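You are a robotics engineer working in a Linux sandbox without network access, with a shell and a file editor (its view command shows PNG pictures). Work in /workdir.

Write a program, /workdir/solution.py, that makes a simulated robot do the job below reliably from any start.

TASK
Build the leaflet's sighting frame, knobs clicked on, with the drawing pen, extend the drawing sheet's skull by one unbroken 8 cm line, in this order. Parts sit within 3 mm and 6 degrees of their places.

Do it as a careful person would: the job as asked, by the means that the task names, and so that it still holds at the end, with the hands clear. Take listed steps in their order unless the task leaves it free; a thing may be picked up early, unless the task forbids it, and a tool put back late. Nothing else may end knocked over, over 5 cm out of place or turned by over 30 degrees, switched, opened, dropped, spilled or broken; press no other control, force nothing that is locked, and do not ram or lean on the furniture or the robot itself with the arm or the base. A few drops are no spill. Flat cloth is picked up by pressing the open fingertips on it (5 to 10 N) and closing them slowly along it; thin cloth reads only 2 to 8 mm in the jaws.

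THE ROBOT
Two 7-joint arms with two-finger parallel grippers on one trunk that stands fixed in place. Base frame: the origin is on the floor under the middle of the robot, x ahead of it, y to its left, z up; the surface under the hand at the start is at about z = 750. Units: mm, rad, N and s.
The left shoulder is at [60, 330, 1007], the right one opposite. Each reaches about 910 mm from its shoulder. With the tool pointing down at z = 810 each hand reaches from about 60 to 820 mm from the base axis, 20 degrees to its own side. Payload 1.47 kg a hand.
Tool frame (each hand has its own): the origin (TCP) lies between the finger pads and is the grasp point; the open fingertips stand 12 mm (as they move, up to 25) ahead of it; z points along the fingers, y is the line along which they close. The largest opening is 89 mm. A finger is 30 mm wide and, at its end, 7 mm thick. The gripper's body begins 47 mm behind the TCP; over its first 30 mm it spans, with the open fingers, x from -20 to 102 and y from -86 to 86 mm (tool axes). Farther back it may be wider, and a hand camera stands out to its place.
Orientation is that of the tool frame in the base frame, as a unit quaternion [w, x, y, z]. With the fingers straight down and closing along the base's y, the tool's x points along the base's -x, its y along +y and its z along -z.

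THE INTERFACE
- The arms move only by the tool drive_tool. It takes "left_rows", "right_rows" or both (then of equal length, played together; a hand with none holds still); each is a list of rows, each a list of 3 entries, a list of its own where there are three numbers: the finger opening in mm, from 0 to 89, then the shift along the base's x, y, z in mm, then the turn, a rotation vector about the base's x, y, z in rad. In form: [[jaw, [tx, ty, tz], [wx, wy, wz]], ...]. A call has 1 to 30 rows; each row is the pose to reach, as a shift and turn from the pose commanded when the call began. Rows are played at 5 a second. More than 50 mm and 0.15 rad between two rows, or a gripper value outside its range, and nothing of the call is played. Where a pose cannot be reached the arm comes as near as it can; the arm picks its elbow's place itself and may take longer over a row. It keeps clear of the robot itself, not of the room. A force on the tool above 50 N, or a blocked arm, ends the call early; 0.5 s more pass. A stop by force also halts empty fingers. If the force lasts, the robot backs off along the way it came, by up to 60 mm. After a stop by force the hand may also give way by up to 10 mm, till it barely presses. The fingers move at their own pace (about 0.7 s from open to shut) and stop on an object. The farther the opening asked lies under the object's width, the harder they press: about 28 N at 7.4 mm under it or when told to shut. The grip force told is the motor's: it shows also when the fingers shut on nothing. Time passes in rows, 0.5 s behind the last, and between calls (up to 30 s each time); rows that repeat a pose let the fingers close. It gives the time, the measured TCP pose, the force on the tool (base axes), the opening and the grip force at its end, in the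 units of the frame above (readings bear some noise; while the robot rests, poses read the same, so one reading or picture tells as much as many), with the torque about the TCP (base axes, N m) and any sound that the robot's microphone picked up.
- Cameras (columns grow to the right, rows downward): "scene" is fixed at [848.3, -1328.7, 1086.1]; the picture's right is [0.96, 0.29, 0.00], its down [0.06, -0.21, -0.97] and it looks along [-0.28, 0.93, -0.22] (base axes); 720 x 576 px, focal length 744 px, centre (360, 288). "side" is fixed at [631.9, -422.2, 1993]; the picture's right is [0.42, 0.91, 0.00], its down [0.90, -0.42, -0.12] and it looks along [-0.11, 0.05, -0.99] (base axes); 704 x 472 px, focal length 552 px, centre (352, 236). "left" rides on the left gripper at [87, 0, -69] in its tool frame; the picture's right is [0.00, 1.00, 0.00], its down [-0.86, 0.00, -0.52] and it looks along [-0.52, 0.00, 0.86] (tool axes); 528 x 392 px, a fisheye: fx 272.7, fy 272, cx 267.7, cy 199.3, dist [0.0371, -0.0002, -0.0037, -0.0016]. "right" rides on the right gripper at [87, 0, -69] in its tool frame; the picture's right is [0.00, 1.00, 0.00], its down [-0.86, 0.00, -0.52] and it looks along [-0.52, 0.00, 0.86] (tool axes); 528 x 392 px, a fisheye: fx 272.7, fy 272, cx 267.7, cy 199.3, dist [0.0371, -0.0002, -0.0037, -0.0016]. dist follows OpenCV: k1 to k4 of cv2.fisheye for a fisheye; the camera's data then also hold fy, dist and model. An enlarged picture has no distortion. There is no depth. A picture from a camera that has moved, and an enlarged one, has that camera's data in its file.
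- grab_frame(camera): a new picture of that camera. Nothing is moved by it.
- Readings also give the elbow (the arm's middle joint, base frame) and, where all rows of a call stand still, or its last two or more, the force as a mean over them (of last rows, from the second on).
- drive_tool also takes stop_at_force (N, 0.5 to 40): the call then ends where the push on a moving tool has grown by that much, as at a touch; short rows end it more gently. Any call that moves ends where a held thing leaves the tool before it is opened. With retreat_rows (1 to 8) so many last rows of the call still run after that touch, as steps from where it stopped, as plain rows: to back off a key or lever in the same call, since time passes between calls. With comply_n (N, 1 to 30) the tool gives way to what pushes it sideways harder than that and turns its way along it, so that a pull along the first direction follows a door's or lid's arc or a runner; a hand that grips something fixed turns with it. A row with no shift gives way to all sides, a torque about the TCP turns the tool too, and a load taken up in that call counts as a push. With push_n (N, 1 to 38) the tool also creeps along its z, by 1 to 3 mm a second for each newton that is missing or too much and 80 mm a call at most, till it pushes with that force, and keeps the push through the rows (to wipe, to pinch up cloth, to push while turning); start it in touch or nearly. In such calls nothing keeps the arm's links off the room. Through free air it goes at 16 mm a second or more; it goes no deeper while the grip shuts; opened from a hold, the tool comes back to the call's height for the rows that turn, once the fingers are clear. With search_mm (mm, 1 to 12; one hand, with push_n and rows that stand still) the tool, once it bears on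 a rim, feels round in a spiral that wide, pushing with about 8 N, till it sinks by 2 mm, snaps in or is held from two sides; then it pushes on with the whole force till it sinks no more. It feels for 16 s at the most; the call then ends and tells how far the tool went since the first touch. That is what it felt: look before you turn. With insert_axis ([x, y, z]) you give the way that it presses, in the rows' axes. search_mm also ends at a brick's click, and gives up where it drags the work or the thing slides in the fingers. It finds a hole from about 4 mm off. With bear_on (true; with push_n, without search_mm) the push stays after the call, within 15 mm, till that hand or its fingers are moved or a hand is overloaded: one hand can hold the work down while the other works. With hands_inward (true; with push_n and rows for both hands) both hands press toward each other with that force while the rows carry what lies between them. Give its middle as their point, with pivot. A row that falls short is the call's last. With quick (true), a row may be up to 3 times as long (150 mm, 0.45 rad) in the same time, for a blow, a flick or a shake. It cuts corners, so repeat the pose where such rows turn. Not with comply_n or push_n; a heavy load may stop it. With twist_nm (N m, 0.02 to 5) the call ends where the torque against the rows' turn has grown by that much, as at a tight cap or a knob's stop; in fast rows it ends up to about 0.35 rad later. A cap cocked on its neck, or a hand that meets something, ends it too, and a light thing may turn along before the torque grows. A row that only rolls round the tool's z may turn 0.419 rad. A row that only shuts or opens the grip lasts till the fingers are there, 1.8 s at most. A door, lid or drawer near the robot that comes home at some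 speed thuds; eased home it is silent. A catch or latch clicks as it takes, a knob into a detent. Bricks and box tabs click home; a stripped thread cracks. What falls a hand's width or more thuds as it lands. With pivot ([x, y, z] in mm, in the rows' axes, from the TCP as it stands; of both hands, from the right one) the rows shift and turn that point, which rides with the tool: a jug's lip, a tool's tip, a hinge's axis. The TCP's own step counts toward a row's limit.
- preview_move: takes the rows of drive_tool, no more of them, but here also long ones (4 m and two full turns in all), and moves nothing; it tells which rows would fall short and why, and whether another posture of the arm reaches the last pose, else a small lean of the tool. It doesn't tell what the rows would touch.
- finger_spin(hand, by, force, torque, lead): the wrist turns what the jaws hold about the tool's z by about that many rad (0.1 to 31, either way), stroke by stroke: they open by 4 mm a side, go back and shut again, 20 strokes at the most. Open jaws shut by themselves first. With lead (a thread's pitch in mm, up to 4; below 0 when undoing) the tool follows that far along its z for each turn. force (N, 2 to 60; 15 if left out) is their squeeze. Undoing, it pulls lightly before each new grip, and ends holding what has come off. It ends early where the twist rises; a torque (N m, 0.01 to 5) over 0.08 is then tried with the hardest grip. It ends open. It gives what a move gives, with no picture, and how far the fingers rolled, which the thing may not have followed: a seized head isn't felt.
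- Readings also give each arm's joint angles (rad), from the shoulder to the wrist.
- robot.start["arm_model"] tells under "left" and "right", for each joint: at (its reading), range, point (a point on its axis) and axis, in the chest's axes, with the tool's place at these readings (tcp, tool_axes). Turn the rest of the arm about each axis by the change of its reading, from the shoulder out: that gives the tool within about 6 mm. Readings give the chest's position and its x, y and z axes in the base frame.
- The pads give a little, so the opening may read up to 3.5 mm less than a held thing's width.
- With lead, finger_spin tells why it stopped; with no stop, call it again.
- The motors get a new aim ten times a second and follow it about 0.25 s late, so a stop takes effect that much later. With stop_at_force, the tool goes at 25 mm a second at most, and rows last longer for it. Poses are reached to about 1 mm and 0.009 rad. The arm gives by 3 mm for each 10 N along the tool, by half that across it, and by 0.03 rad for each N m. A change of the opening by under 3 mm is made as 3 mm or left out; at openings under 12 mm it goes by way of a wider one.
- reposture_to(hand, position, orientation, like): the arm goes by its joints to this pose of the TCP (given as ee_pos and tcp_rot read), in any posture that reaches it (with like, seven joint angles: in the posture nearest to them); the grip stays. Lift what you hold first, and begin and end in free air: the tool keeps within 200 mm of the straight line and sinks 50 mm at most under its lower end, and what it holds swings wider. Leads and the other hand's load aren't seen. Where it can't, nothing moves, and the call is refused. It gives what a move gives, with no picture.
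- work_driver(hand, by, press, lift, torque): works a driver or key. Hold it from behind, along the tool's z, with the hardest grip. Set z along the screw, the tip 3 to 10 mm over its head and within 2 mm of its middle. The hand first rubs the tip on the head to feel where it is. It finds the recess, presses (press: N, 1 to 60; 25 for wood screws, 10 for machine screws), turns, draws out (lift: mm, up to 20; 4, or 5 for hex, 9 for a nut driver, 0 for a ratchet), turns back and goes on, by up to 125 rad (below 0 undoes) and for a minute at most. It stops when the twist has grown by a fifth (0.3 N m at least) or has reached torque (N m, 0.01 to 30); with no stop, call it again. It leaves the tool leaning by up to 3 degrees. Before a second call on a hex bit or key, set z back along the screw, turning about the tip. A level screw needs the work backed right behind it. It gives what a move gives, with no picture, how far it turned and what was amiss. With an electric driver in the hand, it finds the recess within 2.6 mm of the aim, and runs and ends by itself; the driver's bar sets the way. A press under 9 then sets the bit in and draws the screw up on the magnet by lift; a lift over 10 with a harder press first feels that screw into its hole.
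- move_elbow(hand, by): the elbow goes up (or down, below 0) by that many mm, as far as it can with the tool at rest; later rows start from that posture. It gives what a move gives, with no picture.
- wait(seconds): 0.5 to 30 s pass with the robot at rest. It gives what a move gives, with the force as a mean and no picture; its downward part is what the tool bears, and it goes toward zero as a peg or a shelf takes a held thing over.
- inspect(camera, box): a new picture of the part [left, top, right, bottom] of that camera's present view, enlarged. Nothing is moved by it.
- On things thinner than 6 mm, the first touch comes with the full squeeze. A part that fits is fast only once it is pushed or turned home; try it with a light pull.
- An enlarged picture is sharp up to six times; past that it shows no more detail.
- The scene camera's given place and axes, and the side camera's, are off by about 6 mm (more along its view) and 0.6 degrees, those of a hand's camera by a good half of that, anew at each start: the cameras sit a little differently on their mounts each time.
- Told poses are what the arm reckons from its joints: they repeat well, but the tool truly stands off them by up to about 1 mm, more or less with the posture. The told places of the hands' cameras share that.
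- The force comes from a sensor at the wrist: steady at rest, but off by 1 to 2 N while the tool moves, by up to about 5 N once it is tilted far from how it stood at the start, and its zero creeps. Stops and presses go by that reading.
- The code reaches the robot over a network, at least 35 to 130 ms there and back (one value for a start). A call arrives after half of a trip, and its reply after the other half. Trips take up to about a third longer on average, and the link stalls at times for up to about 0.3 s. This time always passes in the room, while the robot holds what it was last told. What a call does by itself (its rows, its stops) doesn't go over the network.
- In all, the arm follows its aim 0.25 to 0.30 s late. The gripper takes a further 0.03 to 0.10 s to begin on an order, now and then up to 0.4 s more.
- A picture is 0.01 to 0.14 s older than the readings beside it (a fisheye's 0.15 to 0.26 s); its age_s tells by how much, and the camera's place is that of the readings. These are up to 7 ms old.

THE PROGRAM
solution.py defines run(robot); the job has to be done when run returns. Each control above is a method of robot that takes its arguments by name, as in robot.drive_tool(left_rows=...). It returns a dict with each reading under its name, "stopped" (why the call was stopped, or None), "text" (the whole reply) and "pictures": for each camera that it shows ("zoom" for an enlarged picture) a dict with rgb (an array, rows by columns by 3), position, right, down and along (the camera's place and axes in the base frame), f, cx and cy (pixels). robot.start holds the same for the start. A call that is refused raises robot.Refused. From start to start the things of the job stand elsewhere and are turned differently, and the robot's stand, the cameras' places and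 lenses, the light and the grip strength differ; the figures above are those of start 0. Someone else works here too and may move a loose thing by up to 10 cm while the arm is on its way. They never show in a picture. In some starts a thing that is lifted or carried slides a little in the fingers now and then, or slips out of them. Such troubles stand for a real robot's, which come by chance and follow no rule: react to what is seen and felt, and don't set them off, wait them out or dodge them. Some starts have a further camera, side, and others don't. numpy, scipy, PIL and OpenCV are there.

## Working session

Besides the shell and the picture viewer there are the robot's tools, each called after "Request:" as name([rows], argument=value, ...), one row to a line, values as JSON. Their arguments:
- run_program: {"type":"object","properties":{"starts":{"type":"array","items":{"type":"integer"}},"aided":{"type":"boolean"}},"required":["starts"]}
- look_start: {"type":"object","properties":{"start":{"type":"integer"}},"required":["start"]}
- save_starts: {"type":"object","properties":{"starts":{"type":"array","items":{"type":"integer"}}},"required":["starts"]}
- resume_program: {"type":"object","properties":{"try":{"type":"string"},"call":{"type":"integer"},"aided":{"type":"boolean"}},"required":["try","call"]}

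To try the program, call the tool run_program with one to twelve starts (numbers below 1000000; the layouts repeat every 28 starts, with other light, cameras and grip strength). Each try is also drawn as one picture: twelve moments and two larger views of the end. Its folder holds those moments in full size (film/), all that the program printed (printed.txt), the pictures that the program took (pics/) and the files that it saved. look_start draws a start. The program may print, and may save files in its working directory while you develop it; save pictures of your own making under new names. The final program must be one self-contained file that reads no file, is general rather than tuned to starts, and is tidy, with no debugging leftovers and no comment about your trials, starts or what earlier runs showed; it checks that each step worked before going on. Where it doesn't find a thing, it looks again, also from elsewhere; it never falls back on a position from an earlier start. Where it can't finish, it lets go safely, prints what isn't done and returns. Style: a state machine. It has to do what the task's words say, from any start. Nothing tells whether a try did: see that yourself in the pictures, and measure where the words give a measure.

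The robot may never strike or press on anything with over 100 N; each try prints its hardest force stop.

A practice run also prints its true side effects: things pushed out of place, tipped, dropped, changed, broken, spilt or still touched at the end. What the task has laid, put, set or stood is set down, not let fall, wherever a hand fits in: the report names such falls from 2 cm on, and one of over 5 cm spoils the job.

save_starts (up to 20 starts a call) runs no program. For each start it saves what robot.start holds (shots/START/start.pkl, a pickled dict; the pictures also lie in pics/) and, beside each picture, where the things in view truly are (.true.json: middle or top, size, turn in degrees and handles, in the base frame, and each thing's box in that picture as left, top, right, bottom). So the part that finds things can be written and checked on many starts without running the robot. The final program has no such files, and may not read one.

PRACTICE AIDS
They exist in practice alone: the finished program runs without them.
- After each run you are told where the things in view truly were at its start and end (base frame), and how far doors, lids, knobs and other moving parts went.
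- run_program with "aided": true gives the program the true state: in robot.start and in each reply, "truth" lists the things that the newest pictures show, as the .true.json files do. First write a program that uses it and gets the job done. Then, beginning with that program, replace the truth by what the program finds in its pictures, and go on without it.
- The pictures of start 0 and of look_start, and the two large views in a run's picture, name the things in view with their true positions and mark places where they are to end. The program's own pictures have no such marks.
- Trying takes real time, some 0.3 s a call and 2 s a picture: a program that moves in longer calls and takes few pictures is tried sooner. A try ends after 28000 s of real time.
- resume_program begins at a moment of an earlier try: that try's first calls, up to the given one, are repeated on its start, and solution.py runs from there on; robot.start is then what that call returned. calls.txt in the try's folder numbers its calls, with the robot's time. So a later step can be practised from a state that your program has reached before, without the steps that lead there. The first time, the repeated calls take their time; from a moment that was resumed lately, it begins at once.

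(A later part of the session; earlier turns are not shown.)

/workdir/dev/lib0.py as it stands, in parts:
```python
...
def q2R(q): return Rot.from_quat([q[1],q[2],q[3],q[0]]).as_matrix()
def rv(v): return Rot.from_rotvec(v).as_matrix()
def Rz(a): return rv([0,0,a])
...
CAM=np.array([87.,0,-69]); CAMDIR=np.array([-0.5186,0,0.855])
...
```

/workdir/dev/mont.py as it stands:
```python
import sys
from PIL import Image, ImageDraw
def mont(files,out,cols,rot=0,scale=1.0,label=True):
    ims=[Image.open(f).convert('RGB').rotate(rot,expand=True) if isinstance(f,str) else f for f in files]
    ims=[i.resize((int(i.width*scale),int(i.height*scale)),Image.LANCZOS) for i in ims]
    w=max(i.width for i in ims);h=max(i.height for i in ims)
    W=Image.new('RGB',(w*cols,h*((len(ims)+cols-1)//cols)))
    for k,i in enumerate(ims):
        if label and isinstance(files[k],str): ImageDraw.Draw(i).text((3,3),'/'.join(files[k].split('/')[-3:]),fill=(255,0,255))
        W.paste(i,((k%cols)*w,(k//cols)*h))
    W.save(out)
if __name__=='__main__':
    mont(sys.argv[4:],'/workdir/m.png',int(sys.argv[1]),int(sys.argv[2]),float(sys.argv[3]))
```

View /workdir/m.png

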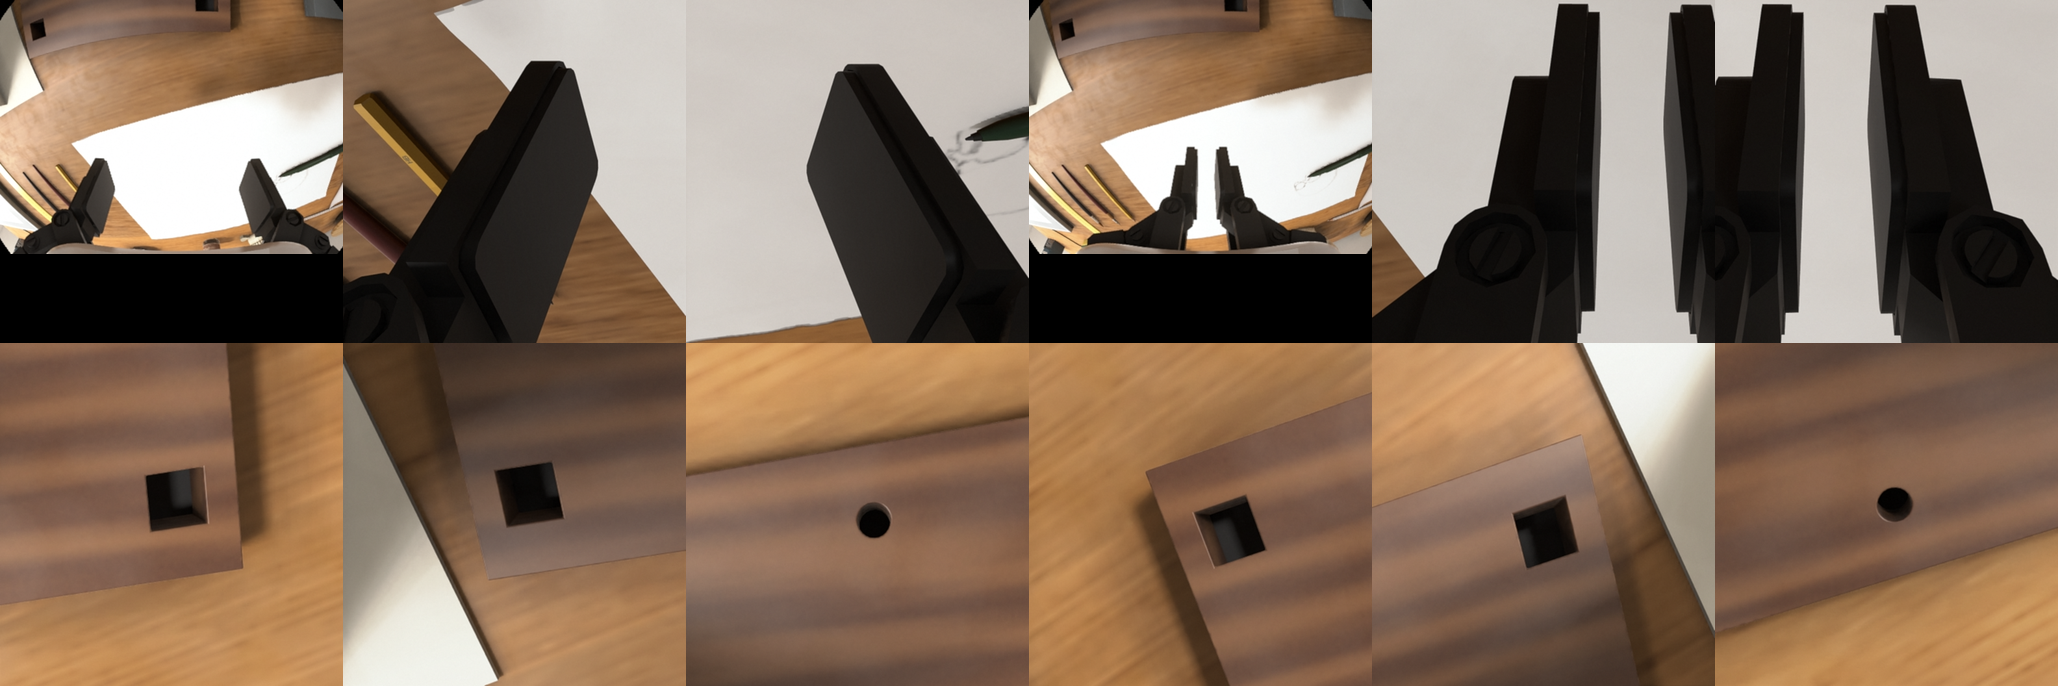

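```bash
cd /workdir; df -h . | tail -1; cat > dev/fit0.py <<'E'
import numpy as np, cv2
from scipy.spatial.transform import Rotation as Rot
from scipy.optimize import least_squares
from scipy.ndimage import gaussian_filter1d
from lib0 import *
def cam_pose(pic):
    R=Rot.from_matrix(np.c_[pic['right'],pic['down'],pic['along']]).as_matrix()
    return np.array(pic['position']),R
def proj(pic,c,R,P):
    d=(P-c)@R
    return np.c_[pic['cx']-.5+pic['f']*d[:,0]/d[:,2],pic['cy']-.5+pic['f']*d[:,1]/d[:,2]]
def back(pic,c,R,uv,z):
    d=np.c_[(uv[:,0]+.5-pic['cx'])/pic['f'],(uv[:,1]+.5-pic['cy'])/pic['f'],np.ones(len(uv))]@R.T
    return c+d*((z-c[2])/d[:,2])[:,None]
def samp(img,uv):
    sh=uv.shape[:-1]
    m=uv.reshape(-1,sh[-1],2).astype(np.float32)
    return cv2.remap(img,m[...,0],m[...,1],cv2.INTER_LINEAR,borderMode=cv2.BORDER_REPLICATE).reshape(*sh,-1)
E
cat > dev/cal1.py <<'E'
import pickle,sys; sys.path.insert(0,'dev')
from fit0 import *
np.set_printoptions(precision=3,suppress=True,linewidth=150)
def outline(kind,a):
    if kind<2:
        t=np.linspace(-.8,.8,9); P=[];N=[]
        for k in range(4):
            R=Rz(k*np.pi/2); P.append(np.c_[np.ones(9),t,0*t]*a@R.T); N.append(np.tile(R[:,0],(9,1)))
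        return np.vstack(P),np.vstack(N)
    t=np.arange(24)*np.pi/12; N=np.c_[np.cos(t),np.sin(t),0*t]; return N*a,N
res={}
for s in (0,4,12):
    D=pickle.load(open(f'runs/009_start{s}/log.pkl','rb')); T=D['truth']['frame base']
    B=np.array(T['centre'])+[0,0,11]; yaw=np.radians(T['yaw']); loc=np.array([[-80,52,0],[80,52,0],[0,-53,0.]])
    obs=[]
    for i,l in enumerate([l for l in D['log'] if l['tag']=='hole']):
        k=i%3; pic=l['pic']; c,R=cam_pose(pic); g=np.log(pic['rgb'].astype(np.float32).mean(2)+15)
        P,N=outline(k,9.7 if k<2 else 5.7); P=P@Rz(yaw).T; N=N@Rz(yaw).T; H=B+Rz(yaw)@loc[k]
        sc=[]; ds=[np.array([x,y,0]) for x in np.arange(-12,12,.5) for y in np.arange(-12,12,.5)]
        PP=(H+P)[None]+np.array(ds)[:,None]
        f=lambda Q:samp(g,proj(pic,c,R,Q.reshape(-1,3)).reshape(*Q.shape[:2],2))[...,0]
        sc=np.minimum(f(PP+N*.7)-f(PP-N*.7),.4).mean(1); d=ds[np.argmax(sc)]
        if sc.max()<.15: print('skip',i); continue
        o=np.arange(-1.2,1.21,.05); Q=(H+d+P)[:,None]+N[:,None]*o[None,:,None]
        pr=gaussian_filter1d(np.exp(f(Q)),2,axis=1,order=1); j=pr[:,3:-3].argmax(1)+3
        E=Q[np.arange(len(Q)),j]; obs.append((i//3,k,pic,proj(pic,c,R,E)))
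    def resid(x,per=False):
        out=[]
        for v,k,pic,uv in obs:
            c,R=cam_pose(pic); c=c+R@x[:3]; R=R@rv(x[3:6]/100)
            W=(back(pic,c,R,uv,x[8])-[x[6],x[7],0])@Rz(x[9]/100)
            cen=[[-x[10],52],[x[10],52],[0,52-x[11]]][k]; P,N=outline(k,x[12] if k<2 else x[13])
            r=((W[:,:2]-cen-P[:,:2])*N[:,:2]).sum(1)
            out.append(r if not per else np.r_[v,k,(Rz(x[9]/100)[:2,:2]@(2*(r[:,None]*N[:,:2]).mean(0))),r.mean()])
        return out if per else np.concatenate(out)
    x0=np.r_[np.zeros(6),B,yaw*100,80,105,9.7,5.7]
    r=least_squares(resid,x0,loss='soft_l1',f_scale=.2)
    print(s,'mount',r.x[:6],'base',r.x[6:9],np.degrees(r.x[9]/100),'truth',B,T['yaw'],'geom',r.x[10:],'rms',resid(r.x).std())
    pr=np.array(resid(r.x,True))
    for v in range(8): print('   ',v,pr[pr[:,0]==v][:,2:4].ravel().round(2))
    res[s]=r.x
pickle.dump(res,open('dev/cal1.pkl','wb'))
E
python3 dev/cal1.py
```

```text
/dev/vda        252G  1.8G   80G   3% /
0 mount [ 1.545 -0.294  0.136 -0.857 -0.528 -0.266] base [ 391.453 -290.017  772.088] 0.13273078448607603 truth [ 391. -287.  772.] 0.0 geom [ 80.099 100.155   9.498   5.547] rms 0.14742927460465918
    0 [-0.05 -0.1  -0.04 -0.13  0.03 -0.11]
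    1 [-0.07  0.01 -0.05  0.06 -0.03 -0.07]
    2 [ 0.01 -0.05  0.08 -0.05  0.   -0.1 ]
    3 [ 0.03 -0.01  0.01 -0.03 -0.08 -0.07]
    4 [ 0.02  0.07 -0.09  0.02 -0.02  0.15]
    5 [ 0.05 -0.02  0.05  0.02  0.21  0.02]
    6 [-0.12 -0.1   0.04 -0.09 -0.1   0.02]
    7 [ 0.23  0.05  0.04  0.18 -0.02  0.11]
4 mount [-4.127  0.075  3.706 -0.69   0.009  0.56 ] base [ 379.931 -173.683  772.574] -104.43720512007081 truth [ 384. -175.  772.] -104.0 geom [79.603 99.618  9.462  5.464] rms 0.19640074616836448
    0 [ 0.21  0.18 -0.05  0.02 -0.08 -0.03]
    1 [-0.25  0.02 -0.02 -0.21 -0.12 -0.14]
    2 [-0.05  0.04  0.05 -0.05 -0.02  0.09]
    3 [ 0.38 -0.3   0.45 -0.18  0.44 -0.1 ]
    4 [-0.24  0.03 -0.19  0.27 -0.06  0.14]
    5 [ 0.08 -0.03  0.02 -0.11 -0.03  0.06]
    6 [-0.13 -0.1  -0.35  0.1  -0.03 -0.23]
    7 [0.09 0.12 0.2  0.13 0.07 0.11]
12 mount [-0.963  1.349  5.823  0.346  0.097  1.232] base [ 440.118 -238.217  771.937] -11.359001095947084 truth [ 441. -235.  772.] -11.0 geom [ 79.964 100.074   9.482   5.46 ] rms 0.17398947607338955
    0 [-0.05  0.2   0.05  0.19  0.07  0.15]
    1 [-0.01 -0.06  0.12 -0.06  0.14 -0.12]
    2 [ 0.08  0.03  0.04  0.01  0.12 -0.1 ]
    3 [ 0.05 -0.07 -0.2  -0.19  0.06 -0.1 ]
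    4 [0.03 0.26 0.03 0.11 0.03 0.26]
    5 [-0.12 -0.05 -0.04  0.05  0.46 -0.26]
    6 [-0.05 -0.2  -0.06 -0.12 -0.23 -0.  ]
    7 [ 0.05 -0.01  0.01 -0.04 -0.04 -0.09]
```

```bash
cd /workdir; cat > dev/cal2.py <<'E'
import pickle,sys; sys.path.insert(0,'dev')
from fit0 import *
from mont import mont
np.set_printoptions(precision=3,suppress=True,linewidth=150)
M=pickle.load(open('dev/cal1.pkl','rb'))
ims=[]
RC=np.array([[0,1,0],[-0.855,0,-0.5186],[-0.5186,0,0.855]]).T
for s in (0,12):
    D=pickle.load(open(f'runs/009_start{s}/log.pkl','rb'))
    F=[l for l in D['log'] if l['tag']=='fing']
    acc=[]
    for l in D['log']:
        c,R=cam_pose(l['pic']); p=np.array(l['read']['right_ee_pos']); Rt=q2R(l['read']['right_tcp_rot'])
        acc.append(np.r_[Rt.T@(c-p),(Rt.T@R).ravel()])
    print(np.mean(acc,0).round(4),np.std(acc,0)[:4])
    for i in (2,8):
        l=F[i]; pic=l['pic']; w=l['read']['right_gripper_width']
        c=CAM+RC@M[s][:3]; R=RC@rv(M[s][3:6]/100)
        img=(255*(pic['rgb']/255.)**.5).astype(np.uint8)
        sc=10
        if i==2:
            a,z=np.meshgrid(np.arange(-25,25,1/sc),np.arange(-35,30,1/sc)); P=np.c_[a.ravel(),0*a.ravel()+w/2,z.ravel()]
            im=samp(img,proj(pic,c,R,P).reshape(*a.shape,2)).copy()
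            for x in range(-20,25,4): cv2.line(im,((x+25)*sc,0),((x+25)*sc,2000),(0,0,255) if x else (255,0,0),1)
            for x in range(-30,30,5): cv2.line(im,(0,(x+35)*sc),(2000,(x+35)*sc),(0,0,255) if x else (255,0,0),1)
            ims.append(Image.fromarray(im))
        a,z=np.meshgrid(np.arange(-5,20,1/sc),np.arange(-35,30,1/sc)); P=np.c_[0*a.ravel()+16,a.ravel()+w/2,z.ravel()]
        im=samp(img,proj(pic,c,R,P).reshape(*a.shape,2)).copy()
        for x in range(-5,20,5): cv2.line(im,((x+5)*sc,0),((x+5)*sc,2000),(0,0,255) if x else (255,0,0),1)
        for x in range(-30,30,5): cv2.line(im,(0,(x+35)*sc),(2000,(x+35)*sc),(0,0,255) if x else (255,0,0),1)
        ims.append(Image.fromarray(im))
Image.fromarray(np.hstack([np.array(i) for i in ims])).save('m.png')
E
python3 dev/cal2.py
```

```text
[ 87.173   0.497 -69.92    0.001  -0.856  -0.517   1.      0.      0.001  -0.001  -0.517   0.856] [0.148 0.177 0.122 0.001]
[ 87.207   0.356 -69.904  -0.     -0.856  -0.517   1.     -0.      0.     -0.     -0.517   0.856] [0.122 0.088 0.138 0.001]
```

View /workdir/m.png

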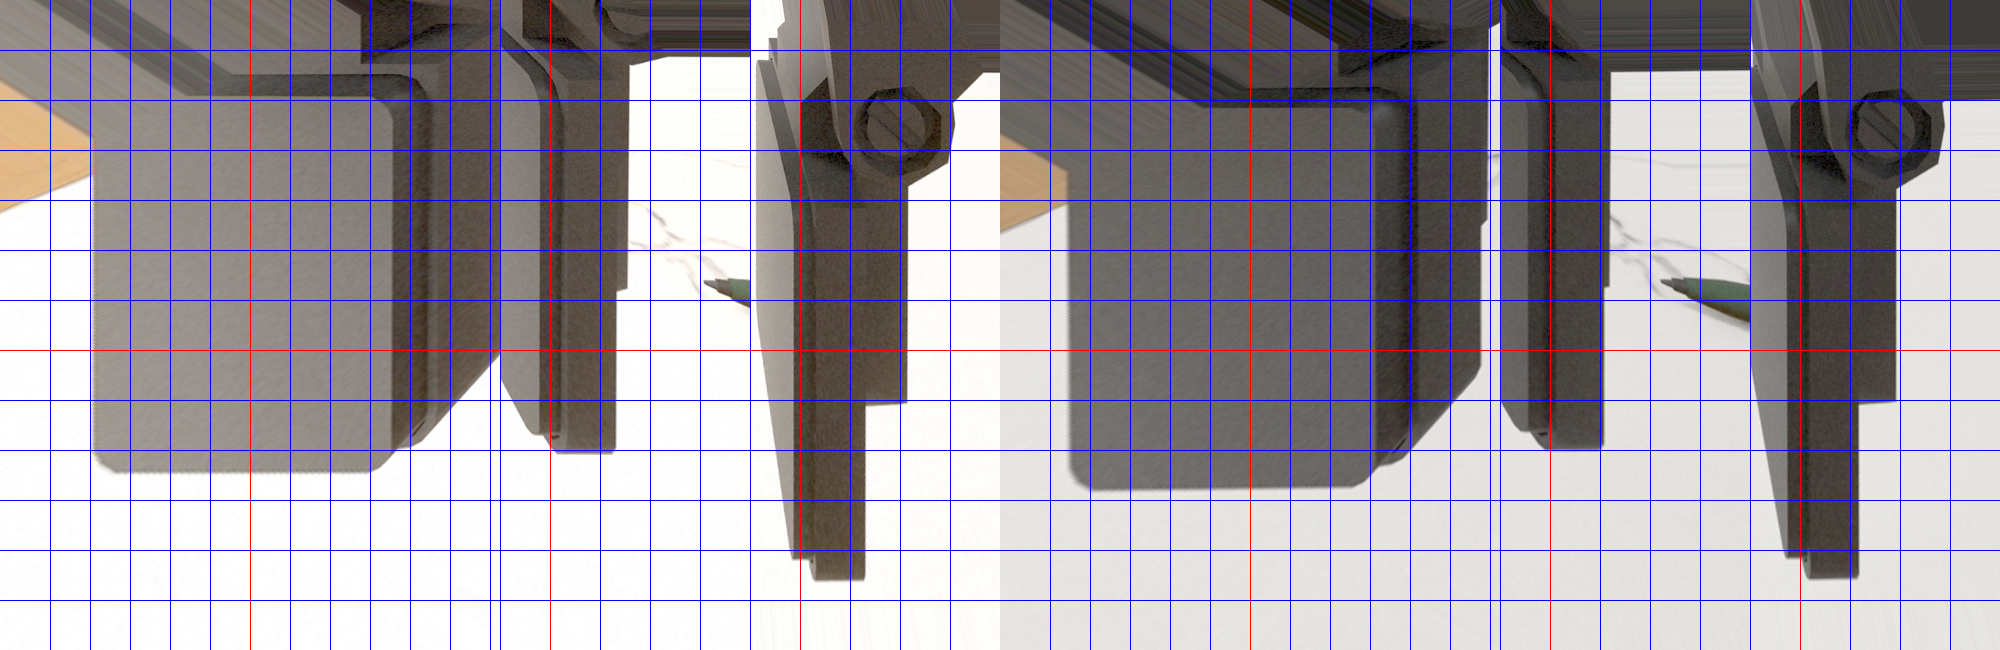

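```bash
mkdir -p /workdir/src; cd /workdir; cat > src/a_geometry.py <<'E'
"""Builds the leaflet's sighting frame, then extends the skull sketch with the drawing pen.

Units are mm, rad, N and s.  A pose is a 4 x 4 matrix in the base frame unless its name or
comment says otherwise.  Everything is found with the two hand cameras: coarsely by colour and
pattern on a rectified view of the table, then finely by fitting the edges of the parts' shapes.
"""
from dataclasses import dataclass, field

import cv2
import numpy as np
from scipy.ndimage import gaussian_filter1d
from scipy.spatial.transform import Rotation

UP = np.array([0.0, 0.0, 1.0])


class Trouble(Exception):
    """A step did not work out."""


# ---------------------------------------------------------------------------- poses

def pose(shift=(0, 0, 0), turn=(0, 0, 0)):
    T = np.eye(4)
    T[:3, :3] = Rotation.from_rotvec(turn).as_matrix()
    T[:3, 3] = shift
    return T


def flat(x, y, z, yaw=0.0):
    return pose((x, y, z), (0, 0, yaw))


def inverse(T):
    return np.linalg.inv(T)


def apply(T, points):
    return np.asarray(points, float) @ T[:3, :3].T + T[:3, 3]


def shifted(T, by):
    T = T.copy()
    T[:3, 3] += by
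    return T


def raised(T, dz):
    return shifted(T, UP * dz)


def at_height(T, z):
    return raised(T, z - T[2, 3])


def turn_between(A, B):
    """The rotation vector, in base axes, that takes A's orientation to B's."""
    return Rotation.from_matrix(B[:3, :3] @ A[:3, :3].T).as_rotvec()


def yaw_of(T):
    return np.arctan2(T[1, 0], T[0, 0])


def lean_of(T):
    return np.arccos(np.clip(T[2, 2], -1, 1))


def norm(v):
    return np.linalg.norm(v, axis=-1)


def unit(v):
    v = np.asarray(v, float)
    return v / np.maximum(norm(v), 1e-9)[..., None]


def wrap(angle, period=2 * np.pi):
    return (angle + period / 2) % period - period / 2


def hand_down(point, yaw=0.0, pitch=0.0, roll=0.0):
    """A tool pose whose fingers point down, with the camera looking toward `yaw`.

    A positive pitch leans the hand away from its camera's side, which lifts the camera.
    """
    return flat(*point, yaw) @ pose(turn=(roll, 0, 0)) @ pose(turn=(0, np.pi + pitch, 0))


E
cat > src/c_fit.py <<'E'
# ---------------------------------------------------------------------------- pictures

def camera_pose(picture):
    T = np.eye(4)
    axes = np.column_stack([picture['right'], picture['down'], picture['along']])
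    T[:3, :3] = Rotation.from_matrix(axes).as_matrix()
    T[:3, 3] = picture['position']
    return T


class Shot:
    """A picture with the pose of its camera, and of the hand and jaws that it rides on."""

    def __init__(self, picture, camera, tool, opening):
        self.picture, self.camera, self.tool, self.opening = picture, camera, tool, opening
        self.rgb = np.asarray(picture['rgb'], np.float32)
        self.size = np.array(self.rgb.shape[1::-1])
        self.eye = camera[:3, 3]

    def project(self, points):
        lens = self.picture
        d = (np.asarray(points, float) - self.eye) @ self.camera[:3, :3]
        if lens.get('model') == 'fisheye':
            radius = np.maximum(norm(d[..., :2]), 1e-9)
            angle = np.arctan2(radius, d[..., 2])
            scale = angle * np.polyval([*lens['dist'][::-1], 1], angle ** 2) / radius
        else:
            scale = 1 / np.maximum(d[..., 2], 1e-3)
        focal = [lens['f'], lens.get('fy', lens['f'])]
        return d[..., :2] * scale[..., None] * focal + [lens['cx'] - 0.5, lens['cy'] - 0.5]

    def inside(self, pixels, margin=2):
        return np.all((pixels >= margin) & (pixels <= self.size - 1 - margin), axis=-1)

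    def sample(self, pixels, image=None):
        grid = pixels.reshape(-1, pixels.shape[-2], 2).astype(np.float32)
        found = cv2.remap(self.rgb if image is None else image, grid[..., 0], grid[..., 1],
                          cv2.INTER_LINEAR, borderMode=cv2.BORDER_REPLICATE)
        return found.reshape(*pixels.shape[:-1], -1)

    def sees(self, points, others=()):
        """Which points are in the picture and hidden neither by the hand nor by `others`."""
        seen = self.inside(self.project(points))
        for T, shape in [(self.tool, finger_blocks(self.opening)), *others]:
            back = inverse(T)
            seen &= ~shape.hides(apply(back, points), apply(back, self.eye))
        return seen


# ---------------------------------------------------------------------------- edge fitting

class EdgeProfiles:
    """Brightness steps across a shape's expected edges, in a set of pictures."""

    SMOOTH = 1.0         # px
    WEAKEST = 1.6        # grey levels per px

    def __init__(self, views, T, frame, spread, others):
        rows = [self._locate(shot, shape, T, frame, others) for shot, shape in views]
        self.count = sum(len(row[0]) for row in rows)
        if self.count < 8:
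            return
        self.slope = np.vstack([row[3] for row in rows])
        self.half = int(np.clip(3 * np.percentile(norm(self.slope * spread), 90), 8, 130))
        steps = np.vstack([self._steps(shot, *row[:3]) for (shot, _), row in zip(views, rows)
                           if len(row[0])])
        self._find_peaks(steps)

    @staticmethod
    def _locate(shot, shape, T, frame, others):
        """Pixels, normals and polarity of the visible edge points, and their pose derivative."""
        points, along, dark = shape.edges(apply(inverse(T), shot.eye))
        points, along, dark = apply(T, points), along @ T[:3, :3].T, dark @ T[:3, :3].T
        pixels = shot.project(points)
        tangent = shot.project(points + 0.05 * along) - pixels
        scale = shot.picture['f'] / norm(points - shot.eye)
        keep = norm(tangent) > 0.01 * scale
        keep &= shot.inside(pixels, 6) if shape.on_hand else shot.sees(points, others)
        points, pixels, dark = points[keep], pixels[keep], dark[keep]
        normal = unit(tangent[keep]) @ [[0, 1], [-1, 0]]

        def across(step):
            return np.sum((shot.project(points + 0.01 * step) - pixels) * normal, axis=1) * 100

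        axes = frame[:3, :3].T
        slope = [across(axis) for axis in axes]
        slope += [100 * across(np.cross(axis, points - frame[:3, 3]) / 100) for axis in axes]
        return pixels, normal, np.sign(across(dark)), np.column_stack(slope)

    def _steps(self, shot, pixels, normal, polarity):
        offsets = np.arange(-self.half, self.half + 1)
        line = pixels[:, None] + normal[:, None] * offsets[:, None]
        tangent = (normal @ [[0, -1], [1, 0]])[:, None]
        image = cv2.GaussianBlur(shot.rgb, (0, 0), 0.7)
        colours = np.mean([shot.sample(line + k * tangent, image) for k in (-3, -1.5, 0, 1.5, 3)], 0)
        change = gaussian_filter1d(colours, self.SMOOTH, axis=1, order=1)
        steps = norm(change) / np.sqrt(3)
        steps[change.sum(2) * polarity[:, None] > 0] = 0
        return steps * shot.inside(line)

    def _find_peaks(self, steps):
        """For every place on every profile: where the nearest step is, and how clear."""
        left, mid, right = steps[:, :-2], steps[:, 1:-1], steps[:, 2:]
        rival = cv2.dilate(steps.astype(np.float32), np.ones((1, 9)))[:, 1:-1]
        peak = (mid > left) & (mid >= right) & (mid > self.WEAKEST) & (mid > 0.5 * rival)
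        index = np.arange(mid.shape[1])
        exact = index + 0.5 * (left - right) / np.minimum(left - 2 * mid + right, -1e-6)
        before = np.maximum.accumulate(np.where(peak, index, -999), axis=1)
        after = np.minimum.accumulate(np.where(peak, index, 999)[:, ::-1], axis=1)[:, ::-1]
        nearest = np.where(index - before < after - index, before, after)
        none = np.abs(nearest) == 999
        nearest[none] = 0
        self.offset = np.take_along_axis(exact, nearest, 1) - (self.half - 1)
        height = np.take_along_axis(mid, nearest, 1)
        self.clarity = np.where(none, 0, height / (height + 2.0))

    def match(self, moves, width):
        """Target offsets and their weights, for each of several trial moves of the shape."""
        expected = moves @ self.slope.T
        column = np.clip(np.rint(expected).astype(int) + self.half - 1, 0, 2 * self.half - 2)
        row = np.arange(self.count)
        target = self.offset[row, column]
        return target, self.clarity[row, column] * np.exp(-0.5 * ((target - expected) / width) ** 2)

    def solve(self, spread, prior, so_far):
        """The best move within `spread`, its support from 0 to 1, and its standard errors."""
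        def merit(moves, width):
            support = self.match(moves, width)[1].mean(1)
            return support - 0.004 * np.sum(((moves + so_far) / prior) ** 2, axis=1)

        moves = np.random.default_rng(0).normal(size=(2500, 6)) * spread * 1.2
        moves[0] = 0
        width = max(2.0, self.half / 16)
        moves = moves[np.r_[0, np.argsort(-merit(moves, width))[:40]]]
        trust = min(1.0, 60 / self.count)
        for width in np.geomspace(1.5 * width, 1.2, 12):
            target, weight = self.match(moves, width)
            weight *= trust * 2 / width ** 2
            system = np.einsum('mn,ni,nj->mij', weight, self.slope, self.slope, optimize=True)
            system += np.diag(prior ** -2.0)
            pull = (weight * target) @ self.slope - so_far / prior ** 2
            moves = np.linalg.solve(system, pull[..., None])[..., 0]
        best = np.argmax(merit(moves, 1.5))
        support = self.match(moves[best:best + 1], 1.5)[1].mean()
        return moves[best], support, np.sqrt(np.diag(np.linalg.inv(system[best])))


@dataclass
class Fit:
    pose: np.ndarray
    support: float
    error: np.ndarray


def fit_shape(views, guess, prior, frame=None, others=()):
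    """Fit a shape's pose to pictures of it.

    `views` lists (shot, shape).  `prior` is how far the guess may be off along and about the axes
    of `frame` (the guess's own by default).  `others` lists (pose, shape) of things in the way.
    """
    frame = guess if frame is None else frame
    prior = np.maximum(np.asarray(prior, float), 1e-5)
    total, found = np.zeros(6), Fit(guess, 0.0, prior)
    for share in (1.0, 0.25, 0.05):
        profiles = EdgeProfiles(views, found.pose, frame, prior * share, others)
        if profiles.count < 8:
            return Fit(guess, 0.0, prior)
        move, support, error = profiles.solve(prior * share, prior, total)
        total += move
        found = Fit(frame @ pose(move[:3], move[3:]) @ inverse(frame) @ found.pose, support, error)
    return found


E
cat > src/b_shapes.py <<'E'
# ---------------------------------------------------------------------------- shapes

class Shape:
    """The edges that a thing shows to a camera, and the solids that hide what is behind it."""

    SPACING = 2.0

    def __init__(self, on_hand=False):
        self.on_hand = on_hand
        self.marks, self.boxes, self.rounds, self.balls = [], [], [], []

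    def _mark(self, points, along, faces, dark):
        """Edge points, seen where one of the two faces is turned to the eye."""
        columns = (points, along, faces[0], faces[-1], dark)
        self.marks.append(np.stack([np.broadcast_to(c, points.shape) for c in columns], 1))
        return self

    def line(self, a, b, faces=((0, 0, 0),), dark=(0, 0, 0), spacing=SPACING):
        """A straight edge; `dark` points to its darker side where that is known."""
        a, b = np.array(a, float), np.array(b, float)
        n = max(2, int(norm(b - a) / spacing))
        return self._mark(a + (b - a) * ((np.arange(n) + 0.5) / n)[:, None], unit(b - a), faces, dark)

    def ring(self, centre, radius, axis=UP, hole=False):
        """A circular edge of the face that looks along `axis`."""
        axis = np.array(axis, float)
        first = np.roll(np.abs(axis), 1)
        angle = np.linspace(0, 2 * np.pi, max(16, int(4 * radius)), endpoint=False)[:, None]
        out = np.cos(angle) * first + np.sin(angle) * np.cross(axis, first)
        faces = [axis] if hole else [axis, out]
        return self._mark(centre + radius * out, np.cross(axis, out), faces, -out * hole)

    def block(self, low, high):
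        self.boxes.append((np.array(low, float), np.array(high, float)))
        return self

    def box(self, low, high, axes=(0, 1, 2), spacing=SPACING):
        """A block with its edges along the given axes."""
        corners, eye = np.array([low, high], float), np.eye(3)
        for k in axes:
            i, j = (k + 1) % 3, (k + 2) % 3
            for si, sj in ((0, 0), (0, 1), (1, 0), (1, 1)):
                ends = corners.copy()
                ends[:, i], ends[:, j] = corners[si, i], corners[sj, j]
                self.line(*ends, [eye[i] * (2 * si - 1), eye[j] * (2 * sj - 1)], spacing=spacing)
        return self.block(low, high)

    def round(self, x, y, radius, z0, z1):
        """An upright cylinder's two outlines."""
        self.rounds.append((np.array([x, y, 0.0]), radius, z0, z1))
        return self

    def ball(self, centre, radius):
        self.balls.append((np.array(centre, float), radius))
        return self

    def edges(self, eye):
        """Points, directions and dark sides of the edges visible from `eye`."""
        found = []
        if self.marks:
            marks = np.concatenate(self.marks)
            facing = np.einsum('nfi,ni->nf', marks[:, 2:4], unit(eye - marks[:, 0])).max(1)
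            found.append(marks[(facing > 0.03) | ~marks[:, 2].any(1)][:, [0, 1, 4]])
        for foot, radius, z0, z1 in self.rounds:
            toward = (eye - foot) * [1, 1, 0]
            near = min(1.0, radius / norm(toward))
            heights = np.linspace(z0, z1, max(3, int((z1 - z0) / self.SPACING)))[:, None]
            for side in (-1, 1):
                out = unit(toward) * near + side * np.cross(UP, unit(toward)) * np.sqrt(1 - near ** 2)
                points = foot + radius * out + heights * UP
                found.append(np.stack([points, 0 * points + UP, 0 * points], 1))
        for centre, radius in self.balls:
            axis, near = unit(eye - centre), radius / norm(eye - centre)
            first = unit(np.cross(axis, [0.6, 0.8, 0]))
            angle = np.linspace(0, 2 * np.pi, 60, endpoint=False)[:, None]
            out = np.cos(angle) * first + np.sin(angle) * np.cross(axis, first)
            points = centre + radius * (near * axis + np.sqrt(1 - near ** 2) * out)
            found.append(np.stack([points, np.cross(axis, out), 0 * out], 1))
        found = np.concatenate(found)
        found = found[~self.hides(found[:, 0], eye, slack=0.4)]
        return found[:, 0], found[:, 1], found[:, 2]

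    def hides(self, points, eye, slack=0.0):
        """Which points have one of the solids, shrunk by `slack`, between them and the eye."""
        ray = eye - points
        ray = np.where(np.abs(ray) < 1e-9, 1e-9, ray)
        hidden = np.zeros(points.shape[:-1], bool)
        for low, high in self.boxes:
            a, b = (low + slack - points) / ray, (high - slack - points) / ray
            enter, leave = np.minimum(a, b).max(-1), np.maximum(a, b).min(-1)
            hidden |= (enter < leave) & (leave > 0) & (enter < 1)
        for foot, radius, z0, z1 in self.rounds:
            a, b = (z0 + slack - points[..., 2]) / ray[..., 2], (z1 - slack - points[..., 2]) / ray[..., 2]
            first, last = np.maximum(np.minimum(a, b), 0), np.minimum(np.maximum(a, b), 1)
            gap, level = (foot - points)[..., :2], ray[..., :2]
            t = np.clip(np.sum(gap * level, -1) / np.sum(level ** 2, -1), first, last)
            hidden |= (first < last) & (norm(gap - t[..., None] * level) < radius - slack)
        for centre, radius in self.balls:
            t = np.clip(np.sum((centre - points) * ray, -1) / np.sum(ray ** 2, -1), 0, 1)
            hidden |= norm(centre - points - t[..., None] * ray) < radius - slack
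        return hidden


def fingertip(opening):
    """How far the fingertips stand ahead of the TCP; they swing on 55 mm links."""
    return np.sqrt(55 ** 2 - (opening / 2 - 9) ** 2) - 30


def finger_blocks(opening):
    """The fingers, their links and the palm in the tool frame, a little enlarged."""
    shape, h, tip = Shape(), opening / 2, fingertip(opening)
    for side in (-1, 1):
        for x, y0, y1, z1 in ((17.5, h - 0.8, h + 8, tip + 1), (12, h, h + 16, tip - 8),
                              (17, h, h + 48, tip - 36), (17, 7, 60, -40)):
            ys = sorted((side * y0, side * y1))
            shape.block((-x, ys[0], -80), (x, ys[1], z1))
    return shape.block((-30, -55, -150), (33, 55, -44))


E
cat > dev/core.py <<'E'
import glob
_src=''.join(open(f).read() for f in sorted(glob.glob('/workdir/src/*.py')))
open('/workdir/dev/_built.py','w').write(_src)
exec(compile(_src,'/workdir/dev/_built.py','exec'))
np.set_printoptions(precision=3,suppress=True,linewidth=170)
from PIL import Image
def overlay(shot,items,gamma=0.7,scale=1):
    im=(255*(shot.rgb/255)**gamma).astype(np.uint8)
    im=cv2.resize(im,None,fx=scale,fy=scale,interpolation=cv2.INTER_CUBIC)
    for T,shape,col in items:
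        P,_,_=shape.edges(apply(inverse(T),shot.eye)); P=apply(T,P)
        if not shape.on_hand: P=P[shot.sees(P)]
        for u,v in (shot.project(P)+.5)*scale-.5:
            if abs(u)<5000 and abs(v)<5000: cv2.circle(im,(int(u*16),int(v*16)),16,col,-1,cv2.LINE_AA,4)
    return Image.fromarray(im)
E
cat > dev/cal3.py <<'E'
import pickle,sys,time; sys.path.insert(0,'dev')
from core import *
from mont import mont
from scipy.optimize import least_squares
M=pickle.load(open('dev/cal1.pkl','rb'))
RC=np.array([[0,1,0],[-0.856,0,-0.517],[-0.517,0,0.856]]).T
MT=np.eye(4); MT[:3,:3]=Rotation.from_matrix(RC).as_matrix(); MT[:3,3]=[87.2,.4,-69.9]
def lines(w,g):
    h=w/2; t=fingertip(w)+g[0]+(g[1] if w<50 else 0); h=h+g[2]+(g[3] if w<50 else 0)
    L=[((-15+g[4],h,t-30),(-15+g[4],h,t-4),(0,1,0)),
       ((16,h+7+g[5],t-14),(16,h+7+g[5],t-4),(0,-1,0)),
       ((16,h+2.5,t-1.5+g[6]),(16,h+6,t-1.5+g[6]),(0,0,-1))]
    if w>50: L+=[((-12,h,t),(11,h,t),(0,0,-1))]
    else: L+=[((8,h+13+g[7],t-32),(8,h+13+g[7],t-14),(0,-1,0)),((8,h+9,t-11.5+g[8]),(8,h+12,t-11.5+g[8]),(0,0,-1))]
    return L
def shape(w,g):
    S=Shape(True)
    for s in(-1,1):
        m=np.array([1,s,1])
        for a,b,d in lines(w,g): S.line(a*m,b*m,dark=d*m,spacing=0.8)
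    return S
g=np.zeros(9)
ims=[]
if __name__=='__main__':
  for s in (0,4,12):
    D=pickle.load(open(f'runs/009_start{s}/log.pkl','rb'))
    F=[l for l in D['log'] if l['tag']=='fing']
    cam=MT@pose(M[s][:3],M[s][3:6]/100)
    views=[(Shot(F[i]['pic'],cam,np.eye(4),0),shape(F[i]['read']['right_gripper_width'],g)) for i in(1,2,7,8)]
    t=time.time();f=fit_shape(views,np.eye(4),[2,2,2,.01,.01,.01]);print(time.time()-t,f.pose[:3,3],turn_between(np.eye(4),f.pose),f.support,f.error)
    ims+=[overlay(v,[(f.pose,sh,(0,255,0))]) for v,sh in views[1::2]]
  mont(ims[:4],'m.png',4)
E
python3 dev/cal3.py
```

```text
0.0892338752746582 [ 0.956 -0.182 -1.489] [-0.002 -0.011  0.003] 0.7343026606357588 [0.046 0.039 0.055 0.002 0.004 0.002]
0.08614563941955566 [ 0.425 -1.417  0.039] [-0.007 -0.012  0.009] 0.7143294382908759 [0.046 0.042 0.054 0.002 0.004 0.002]
0.0718393325805664 [ 0.473 -0.806 -0.72 ] [-0.004 -0.01   0.011] 0.7177471380043818 [0.044 0.039 0.051 0.001 0.004 0.002]
```

View /workdir/m.png

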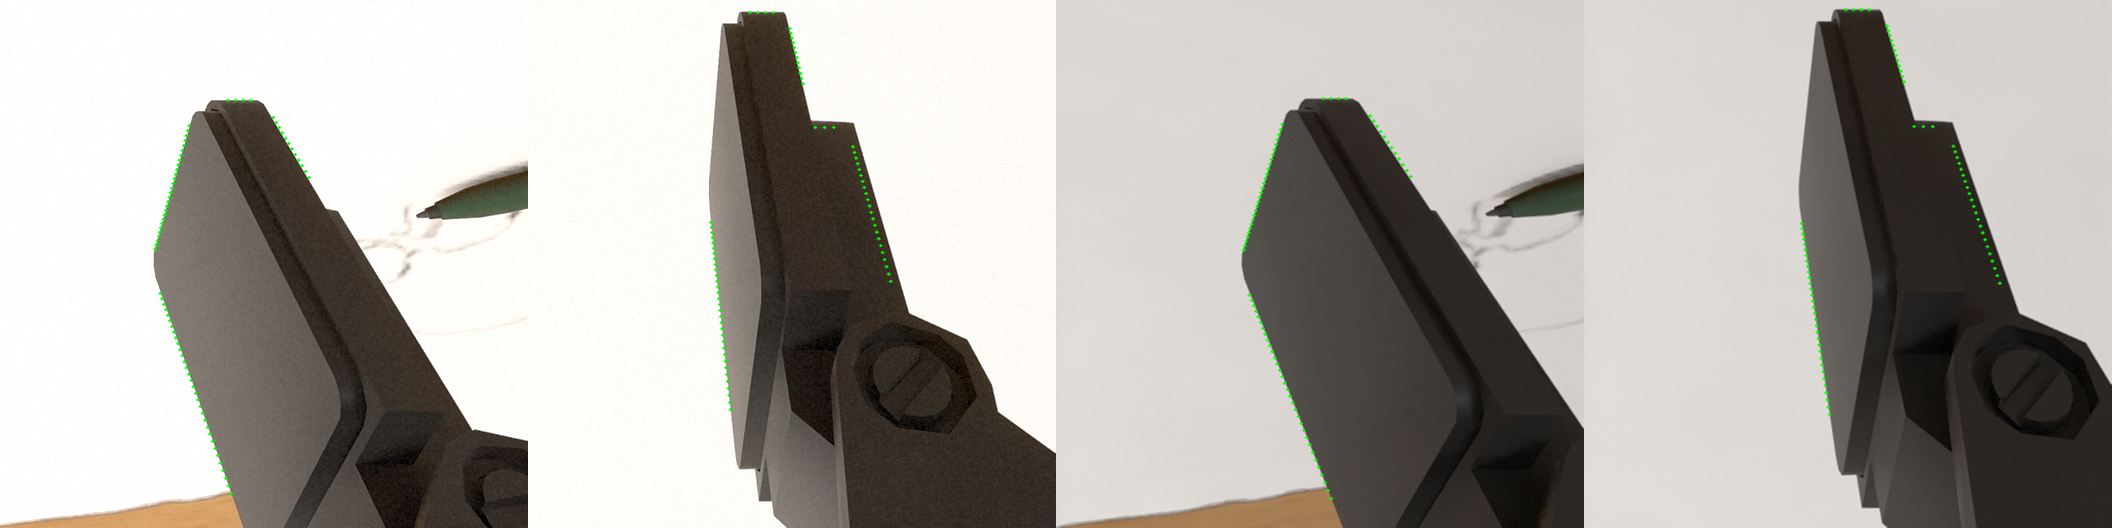

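```bash
cd /workdir; cat > dev/cal4.py <<'E'
import pickle,sys,time; sys.path.insert(0,'dev')
from cal3 import *
def matches(shot,P,T,D,rng=10):
    px=shot.project(P); n=unit(shot.project(P+.05*T)-px)@[[0,1],[-1,0]]
    n*=np.sign(np.sum((shot.project(P+.01*D)-px)*n,1))[:,None]
    o=np.arange(-rng,rng+.01,.1); pr=shot.sample(px[:,None]+n[:,None]*o[:,None],cv2.GaussianBlur(shot.rgb,(0,0),.7)).mean(2)
    g=-gaussian_filter1d(pr,10,axis=1,order=1); j=g.argmax(1)
    ok=shot.inside(px,12)&(g.max(1)>.5)&(j>3)&(j<len(o)-4)
    return px+n*o[j][:,None],n,ok
loc=np.array([[-80,55,0],[80,55,0],[0,-45,0.]])
def holes():
    S=Shape()
    for c in loc[:2]:
        for k in range(4):
            R=flat(*c,k*np.pi/2); S.line(apply(R,[9.5,-8,0]),apply(R,[9.5,8,0]),dark=-R[:3,0],spacing=1)
    return S.ring(loc[2],5.5,hole=True)
data=[]
for s in (0,4,12):
    D=pickle.load(open(f'runs/009_start{s}/log.pkl','rb'))
    F=[l for l in D['log'] if l['tag']=='fing']
    cam=MT@pose(M[s][:3],M[s][3:6]/100)
    views=[(Shot(F[i]['pic'],cam,np.eye(4),0),shape(F[i]['read']['right_gripper_width'],g)) for i in(1,2,7,8)]
    f=fit_shape(views,np.eye(4),[2,2,2,.01,.01,.01]); cam=inverse(f.pose)@cam
    fo=[]
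    for i in(1,2,7,8):
        w=F[i]['read']['right_gripper_width']; sh=Shot(F[i]['pic'],cam,np.eye(4),0); m=np.concatenate(shape(w,g).marks)
        fo.append((F[i]['pic'],w,*matches(sh,m[:,0],m[:,1],m[:,4],12)))
    H=[l for l in D['log'] if l['tag']=='hole']; ho=[]
    B=flat(*M[s][6:9],M[s][9]/100)@pose((0,-3,0))
    for v in range(8):
        shots=[Shot(l['pic'],camera_pose(l['pic'])@pose(M[s][:3],M[s][3:6]/100),camera_pose(l['pic'])@inverse(MT),89) for l in H[3*v:3*v+3]]
        m=np.concatenate(holes().marks); Bv=fit_shape([(x,holes()) for x in shots],B,[1,1,1,1e-3,1e-3,.01]).pose
        for x in shots:
            px,n,ok=matches(x,apply(Bv,m[:,0]),m[:,1]@Bv[:3,:3].T,m[:,4]@Bv[:3,:3].T,3); ho.append((v,x.picture,px,n,ok&x.sees(apply(Bv,m[:,0]))))
    data.append((cam,B,fo,ho))
HM=np.concatenate(holes().marks)[:,0]
def pj(pic,cam,P):
    d=(P-cam[:3,3])@cam[:3,:3]; return d[:,:2]/d[:,2:]*pic['f']+[pic['cx']-.5,pic['cy']-.5]
for d in data:
    for o in d[3]: o[1]['T']=camera_pose(o[1])@inverse(MT)
def res(x,wh=1,split=False):
    g=x[:9]; out=[];fr=[];hr=[];sh={}
    for k,(cam,B,fo,ho) in enumerate(data):
        y=x[9+k*60:9+k*60+60]; c=pose(y[:3],y[3:6]/100)@cam; Bk=B@pose(y[6:9],y[9:12]/100); e=y[12:].reshape(8,6)
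        for pic,w,px,n,ok in fo:
            if w not in sh: sh[w]=np.concatenate(shape(w,g).marks)[:,0]
            fr.append(np.sum((pj(pic,c,sh[w])-px)*n,1)[ok])
        for v,pic,px,n,ok in ho:
            hr.append(np.sum((pj(pic,pic['T']@pose(e[v,:3],e[v,3:]/100)@c,apply(Bk,HM))-px)*n,1)[ok])
        out.append((e/[.3,.3,.3,.05,.05,.05]).ravel()); out.append(y[9:11]/.2)
    if split: return fr,hr
    return np.concatenate([np.concatenate(fr)/.4,np.concatenate(hr)/1.5*wh]+out)
r=least_squares(res,np.zeros(9+180),loss='soft_l1',max_nfev=12)
print('g',r.x[:9]); fr,hr=res(r.x,split=True); print('finger rms',[round(np.median(np.abs(a))*1.5,2) for a in fr],'hole',np.median(np.abs(np.concatenate(hr)))*1.5)
for k in range(3):
    y=r.x[9+k*60:69+k*60]; print(y[:12],(data[k][1]@pose(y[6:9]))[:3,3]); print('  arm err rms',y[12:].reshape(8,6).std(0))
    cam=pose(y[:3],y[3:6]/100)@data[k][0]
    views=[(Shot(p,cam,np.eye(4),0),shape(w,r.x[:9])) for p,w,*_ in data[k][2]]
    for vv in (views,views[:2]):
        f=fit_shape(vv,pose((2,-2,1),(.005,.005,-.005)),[4,4,4,.01,.01,.01]);print('  finger only',f.pose[:3,3],turn_between(np.eye(4),f.pose)*1000,f.support)
E
time python3 dev/cal4.py
```

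```text
g [-1.102 -0.002 -0.018  0.013  0.389 -0.069  0.295  0.892  1.212]
finger rms [np.float64(0.17), np.float64(0.11), np.float64(0.16), np.float64(0.25), np.float64(0.14), np.float64(0.25), np.float64(0.18), np.float64(0.11), np.float64(0.12), np.float64(0.13), np.float64(0.15), np.float64(0.34)] hole 0.26595733516071585
[ 0.146 -0.002 -1.036 -0.007 -0.884 -0.02  -0.015 -0.135 -0.189 -0.137 -0.115  0.339] [ 391.445 -293.152  771.899]
  arm err rms [0.164 0.154 0.102 0.027 0.013 0.04 ]
  finger only [-0.001 -0.003 -0.006] [-0.163 -0.535 -0.058] 0.9427339568276472
  finger only [ 0.012 -0.006 -0.007] [-0.293  0.681 -0.248] 0.9293388091437454
[ 0.183  0.003 -1.054 -0.016 -0.95  -0.036  0.029  0.224 -0.485 -0.094 -0.26   1.062] [ 377.236 -173.018  772.089]
  arm err rms [0.38  0.24  0.2   0.035 0.065 0.034]
  finger only [-0.003 -0.004 -0.004] [-0.237 -1.444 -0.152] 0.9415248353010246
  finger only [ 0.001  0.007 -0.004] [-0.093 -1.068 -0.048] 0.9374431535579736
[ 0.159  0.007 -1.049  0.014 -0.871 -0.028  0.118 -0.009  0.19  -0.171  0.088  1.133] [ 439.642 -241.19   772.126]
  arm err rms [0.106 0.118 0.186 0.011 0.008 0.025]
  finger only [-0.007  0.002 -0.014] [ 0.094 -0.584  0.125] 0.9373566640348162
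  finger only [-0.017 -0.039  0.008] [-0.807 -0.111 -0.978] 0.9306756664882406
real	0m8.737s
user	0m12.736s
sys	0m0.316s
```

Request:
save_starts(starts=[30,31,32,33,34,35,36,37,38,39,40,41,42,43,44,45,46,47,48,49])

```text
shots/30: start.pkl, pics/000_scene.true.json, pics/000_right.true.json, pics/000_left.true.json, pics/000_side.true.json
shots/31: start.pkl, pics/000_scene.true.json, pics/000_right.true.json, pics/000_left.true.json, pics/000_side.true.json
shots/32: start.pkl, pics/000_scene.true.json, pics/000_right.true.json, pics/000_left.true.json, pics/000_side.true.json
shots/33: start.pkl, pics/000_scene.true.json, pics/000_right.true.json, pics/000_left.true.json, pics/000_side.true.json
shots/34: start.pkl, pics/000_scene.true.json, pics/000_right.true.json, pics/000_left.true.json, pics/000_side.true.json
shots/35: start.pkl, pics/000_scene.true.json, pics/000_right.true.json, pics/000_left.true.json, pics/000_side.true.json
shots/36: start.pkl, pics/000_scene.true.json, pics/000_right.true.json, pics/000_left.true.json, pics/000_side.true.json
shots/37: start.pkl, pics/000_scene.true.json, pics/000_right.true.json, pics/000_left.true.json, pics/000_side.true.json
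shots/38: start.pkl, pics/000_scene.true.json, pics/000_right.true.json, pics/000_left.true.json, pics/000_side.true.json
shots/39: start.pkl, pics/000_scene.true.json, pics/000_right.true.json, pics/000_left.true.json, pics/000_side.true.json
shots/40: start.pkl, pics/000_scene.true.json, pics/000_right.true.json, pics/000_left.true.json, pics/000_side.true.json
shots/41: start.pkl, pics/000_scene.true.json, pics/000_right.true.json, pics/000_left.true.json, pics/000_side.true.json
shots/42: start.pkl, pics/000_scene.true.json, pics/000_right.true.json, pics/000_left.true.json, pics/000_side.true.json
shots/43: start.pkl, pics/000_scene.true.json, pics/000_right.true.json, pics/000_left.true.json, pics/000_side.true.json
shots/44: start.pkl, pics/000_scene.true.json, pics/000_right.true.json, pics/000_left.true.json, pics/000_side.true.json
shots/45: start.pkl, pics/000_scene.true.json, pics/000_right.true.json, pics/000_left.true.json, pics/000_side.true.json
shots/46: start.pkl, pics/000_scene.true.json, pics/000_right.true.json, pics/000_left.true.json, pics/000_side.true.json
shots/47: start.pkl, pics/000_scene.true.json, pics/000_right.true.json, pics/000_left.true.json, pics/000_side.true.json
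shots/48: start.pkl, pics/000_scene.true.json, pics/000_right.true.json, pics/000_left.true.json, pics/000_side.true.json
shots/49: start.pkl, pics/000_scene.true.json, pics/000_right.true.json, pics/000_left.true.json, pics/000_side.true.json
```

Request:
save_starts(starts=[50,51,52,53,54,55,56,57,58,59,60,61,62,63,64,65,66,67,68,69])

```text
shots/50: start.pkl, pics/000_scene.true.json, pics/000_right.true.json, pics/000_left.true.json, pics/000_side.true.json
shots/51: start.pkl, pics/000_scene.true.json, pics/000_right.true.json, pics/000_left.true.json, pics/000_side.true.json
shots/52: start.pkl, pics/000_scene.true.json, pics/000_right.true.json, pics/000_left.true.json, pics/000_side.true.json
shots/53: start.pkl, pics/000_scene.true.json, pics/000_right.true.json, pics/000_left.true.json, pics/000_side.true.json
shots/54: start.pkl, pics/000_scene.true.json, pics/000_right.true.json, pics/000_left.true.json, pics/000_side.true.json
shots/55: start.pkl, pics/000_scene.true.json, pics/000_right.true.json, pics/000_left.true.json, pics/000_side.true.json
shots/56: start.pkl, pics/000_scene.true.json, pics/000_right.true.json, pics/000_left.true.json, pics/000_side.true.json
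shots/57: start.pkl, pics/000_scene.true.json, pics/000_right.true.json, pics/000_left.true.json, pics/000_side.true.json
shots/58: start.pkl, pics/000_scene.true.json, pics/000_right.true.json, pics/000_left.true.json, pics/000_side.true.json
shots/59: start.pkl, pics/000_scene.true.json, pics/000_right.true.json, pics/000_left.true.json, pics/000_side.true.json
shots/60: start.pkl, pics/000_scene.true.json, pics/000_right.true.json, pics/000_left.true.json, pics/000_side.true.json
shots/61: start.pkl, pics/000_scene.true.json, pics/000_right.true.json, pics/000_left.true.json, pics/000_side.true.json
shots/62: start.pkl, pics/000_scene.true.json, pics/000_right.true.json, pics/000_left.true.json, pics/000_side.true.json
shots/63: start.pkl, pics/000_scene.true.json, pics/000_right.true.json, pics/000_left.true.json, pics/000_side.true.json
shots/64: start.pkl, pics/000_scene.true.json, pics/000_right.true.json, pics/000_left.true.json, pics/000_side.true.json
shots/65: start.pkl, pics/000_scene.true.json, pics/000_right.true.json, pics/000_left.true.json, pics/000_side.true.json
shots/66: start.pkl, pics/000_scene.true.json, pics/000_right.true.json, pics/000_left.true.json, pics/000_side.true.json
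shots/67: start.pkl, pics/000_scene.true.json, pics/000_right.true.json, pics/000_left.true.json, pics/000_side.true.json
shots/68: start.pkl, pics/000_scene.true.json, pics/000_right.true.json, pics/000_left.true.json, pics/000_side.true.json
shots/69: start.pkl, pics/000_scene.true.json, pics/000_right.true.json, pics/000_left.true.json, pics/000_side.true.json
```

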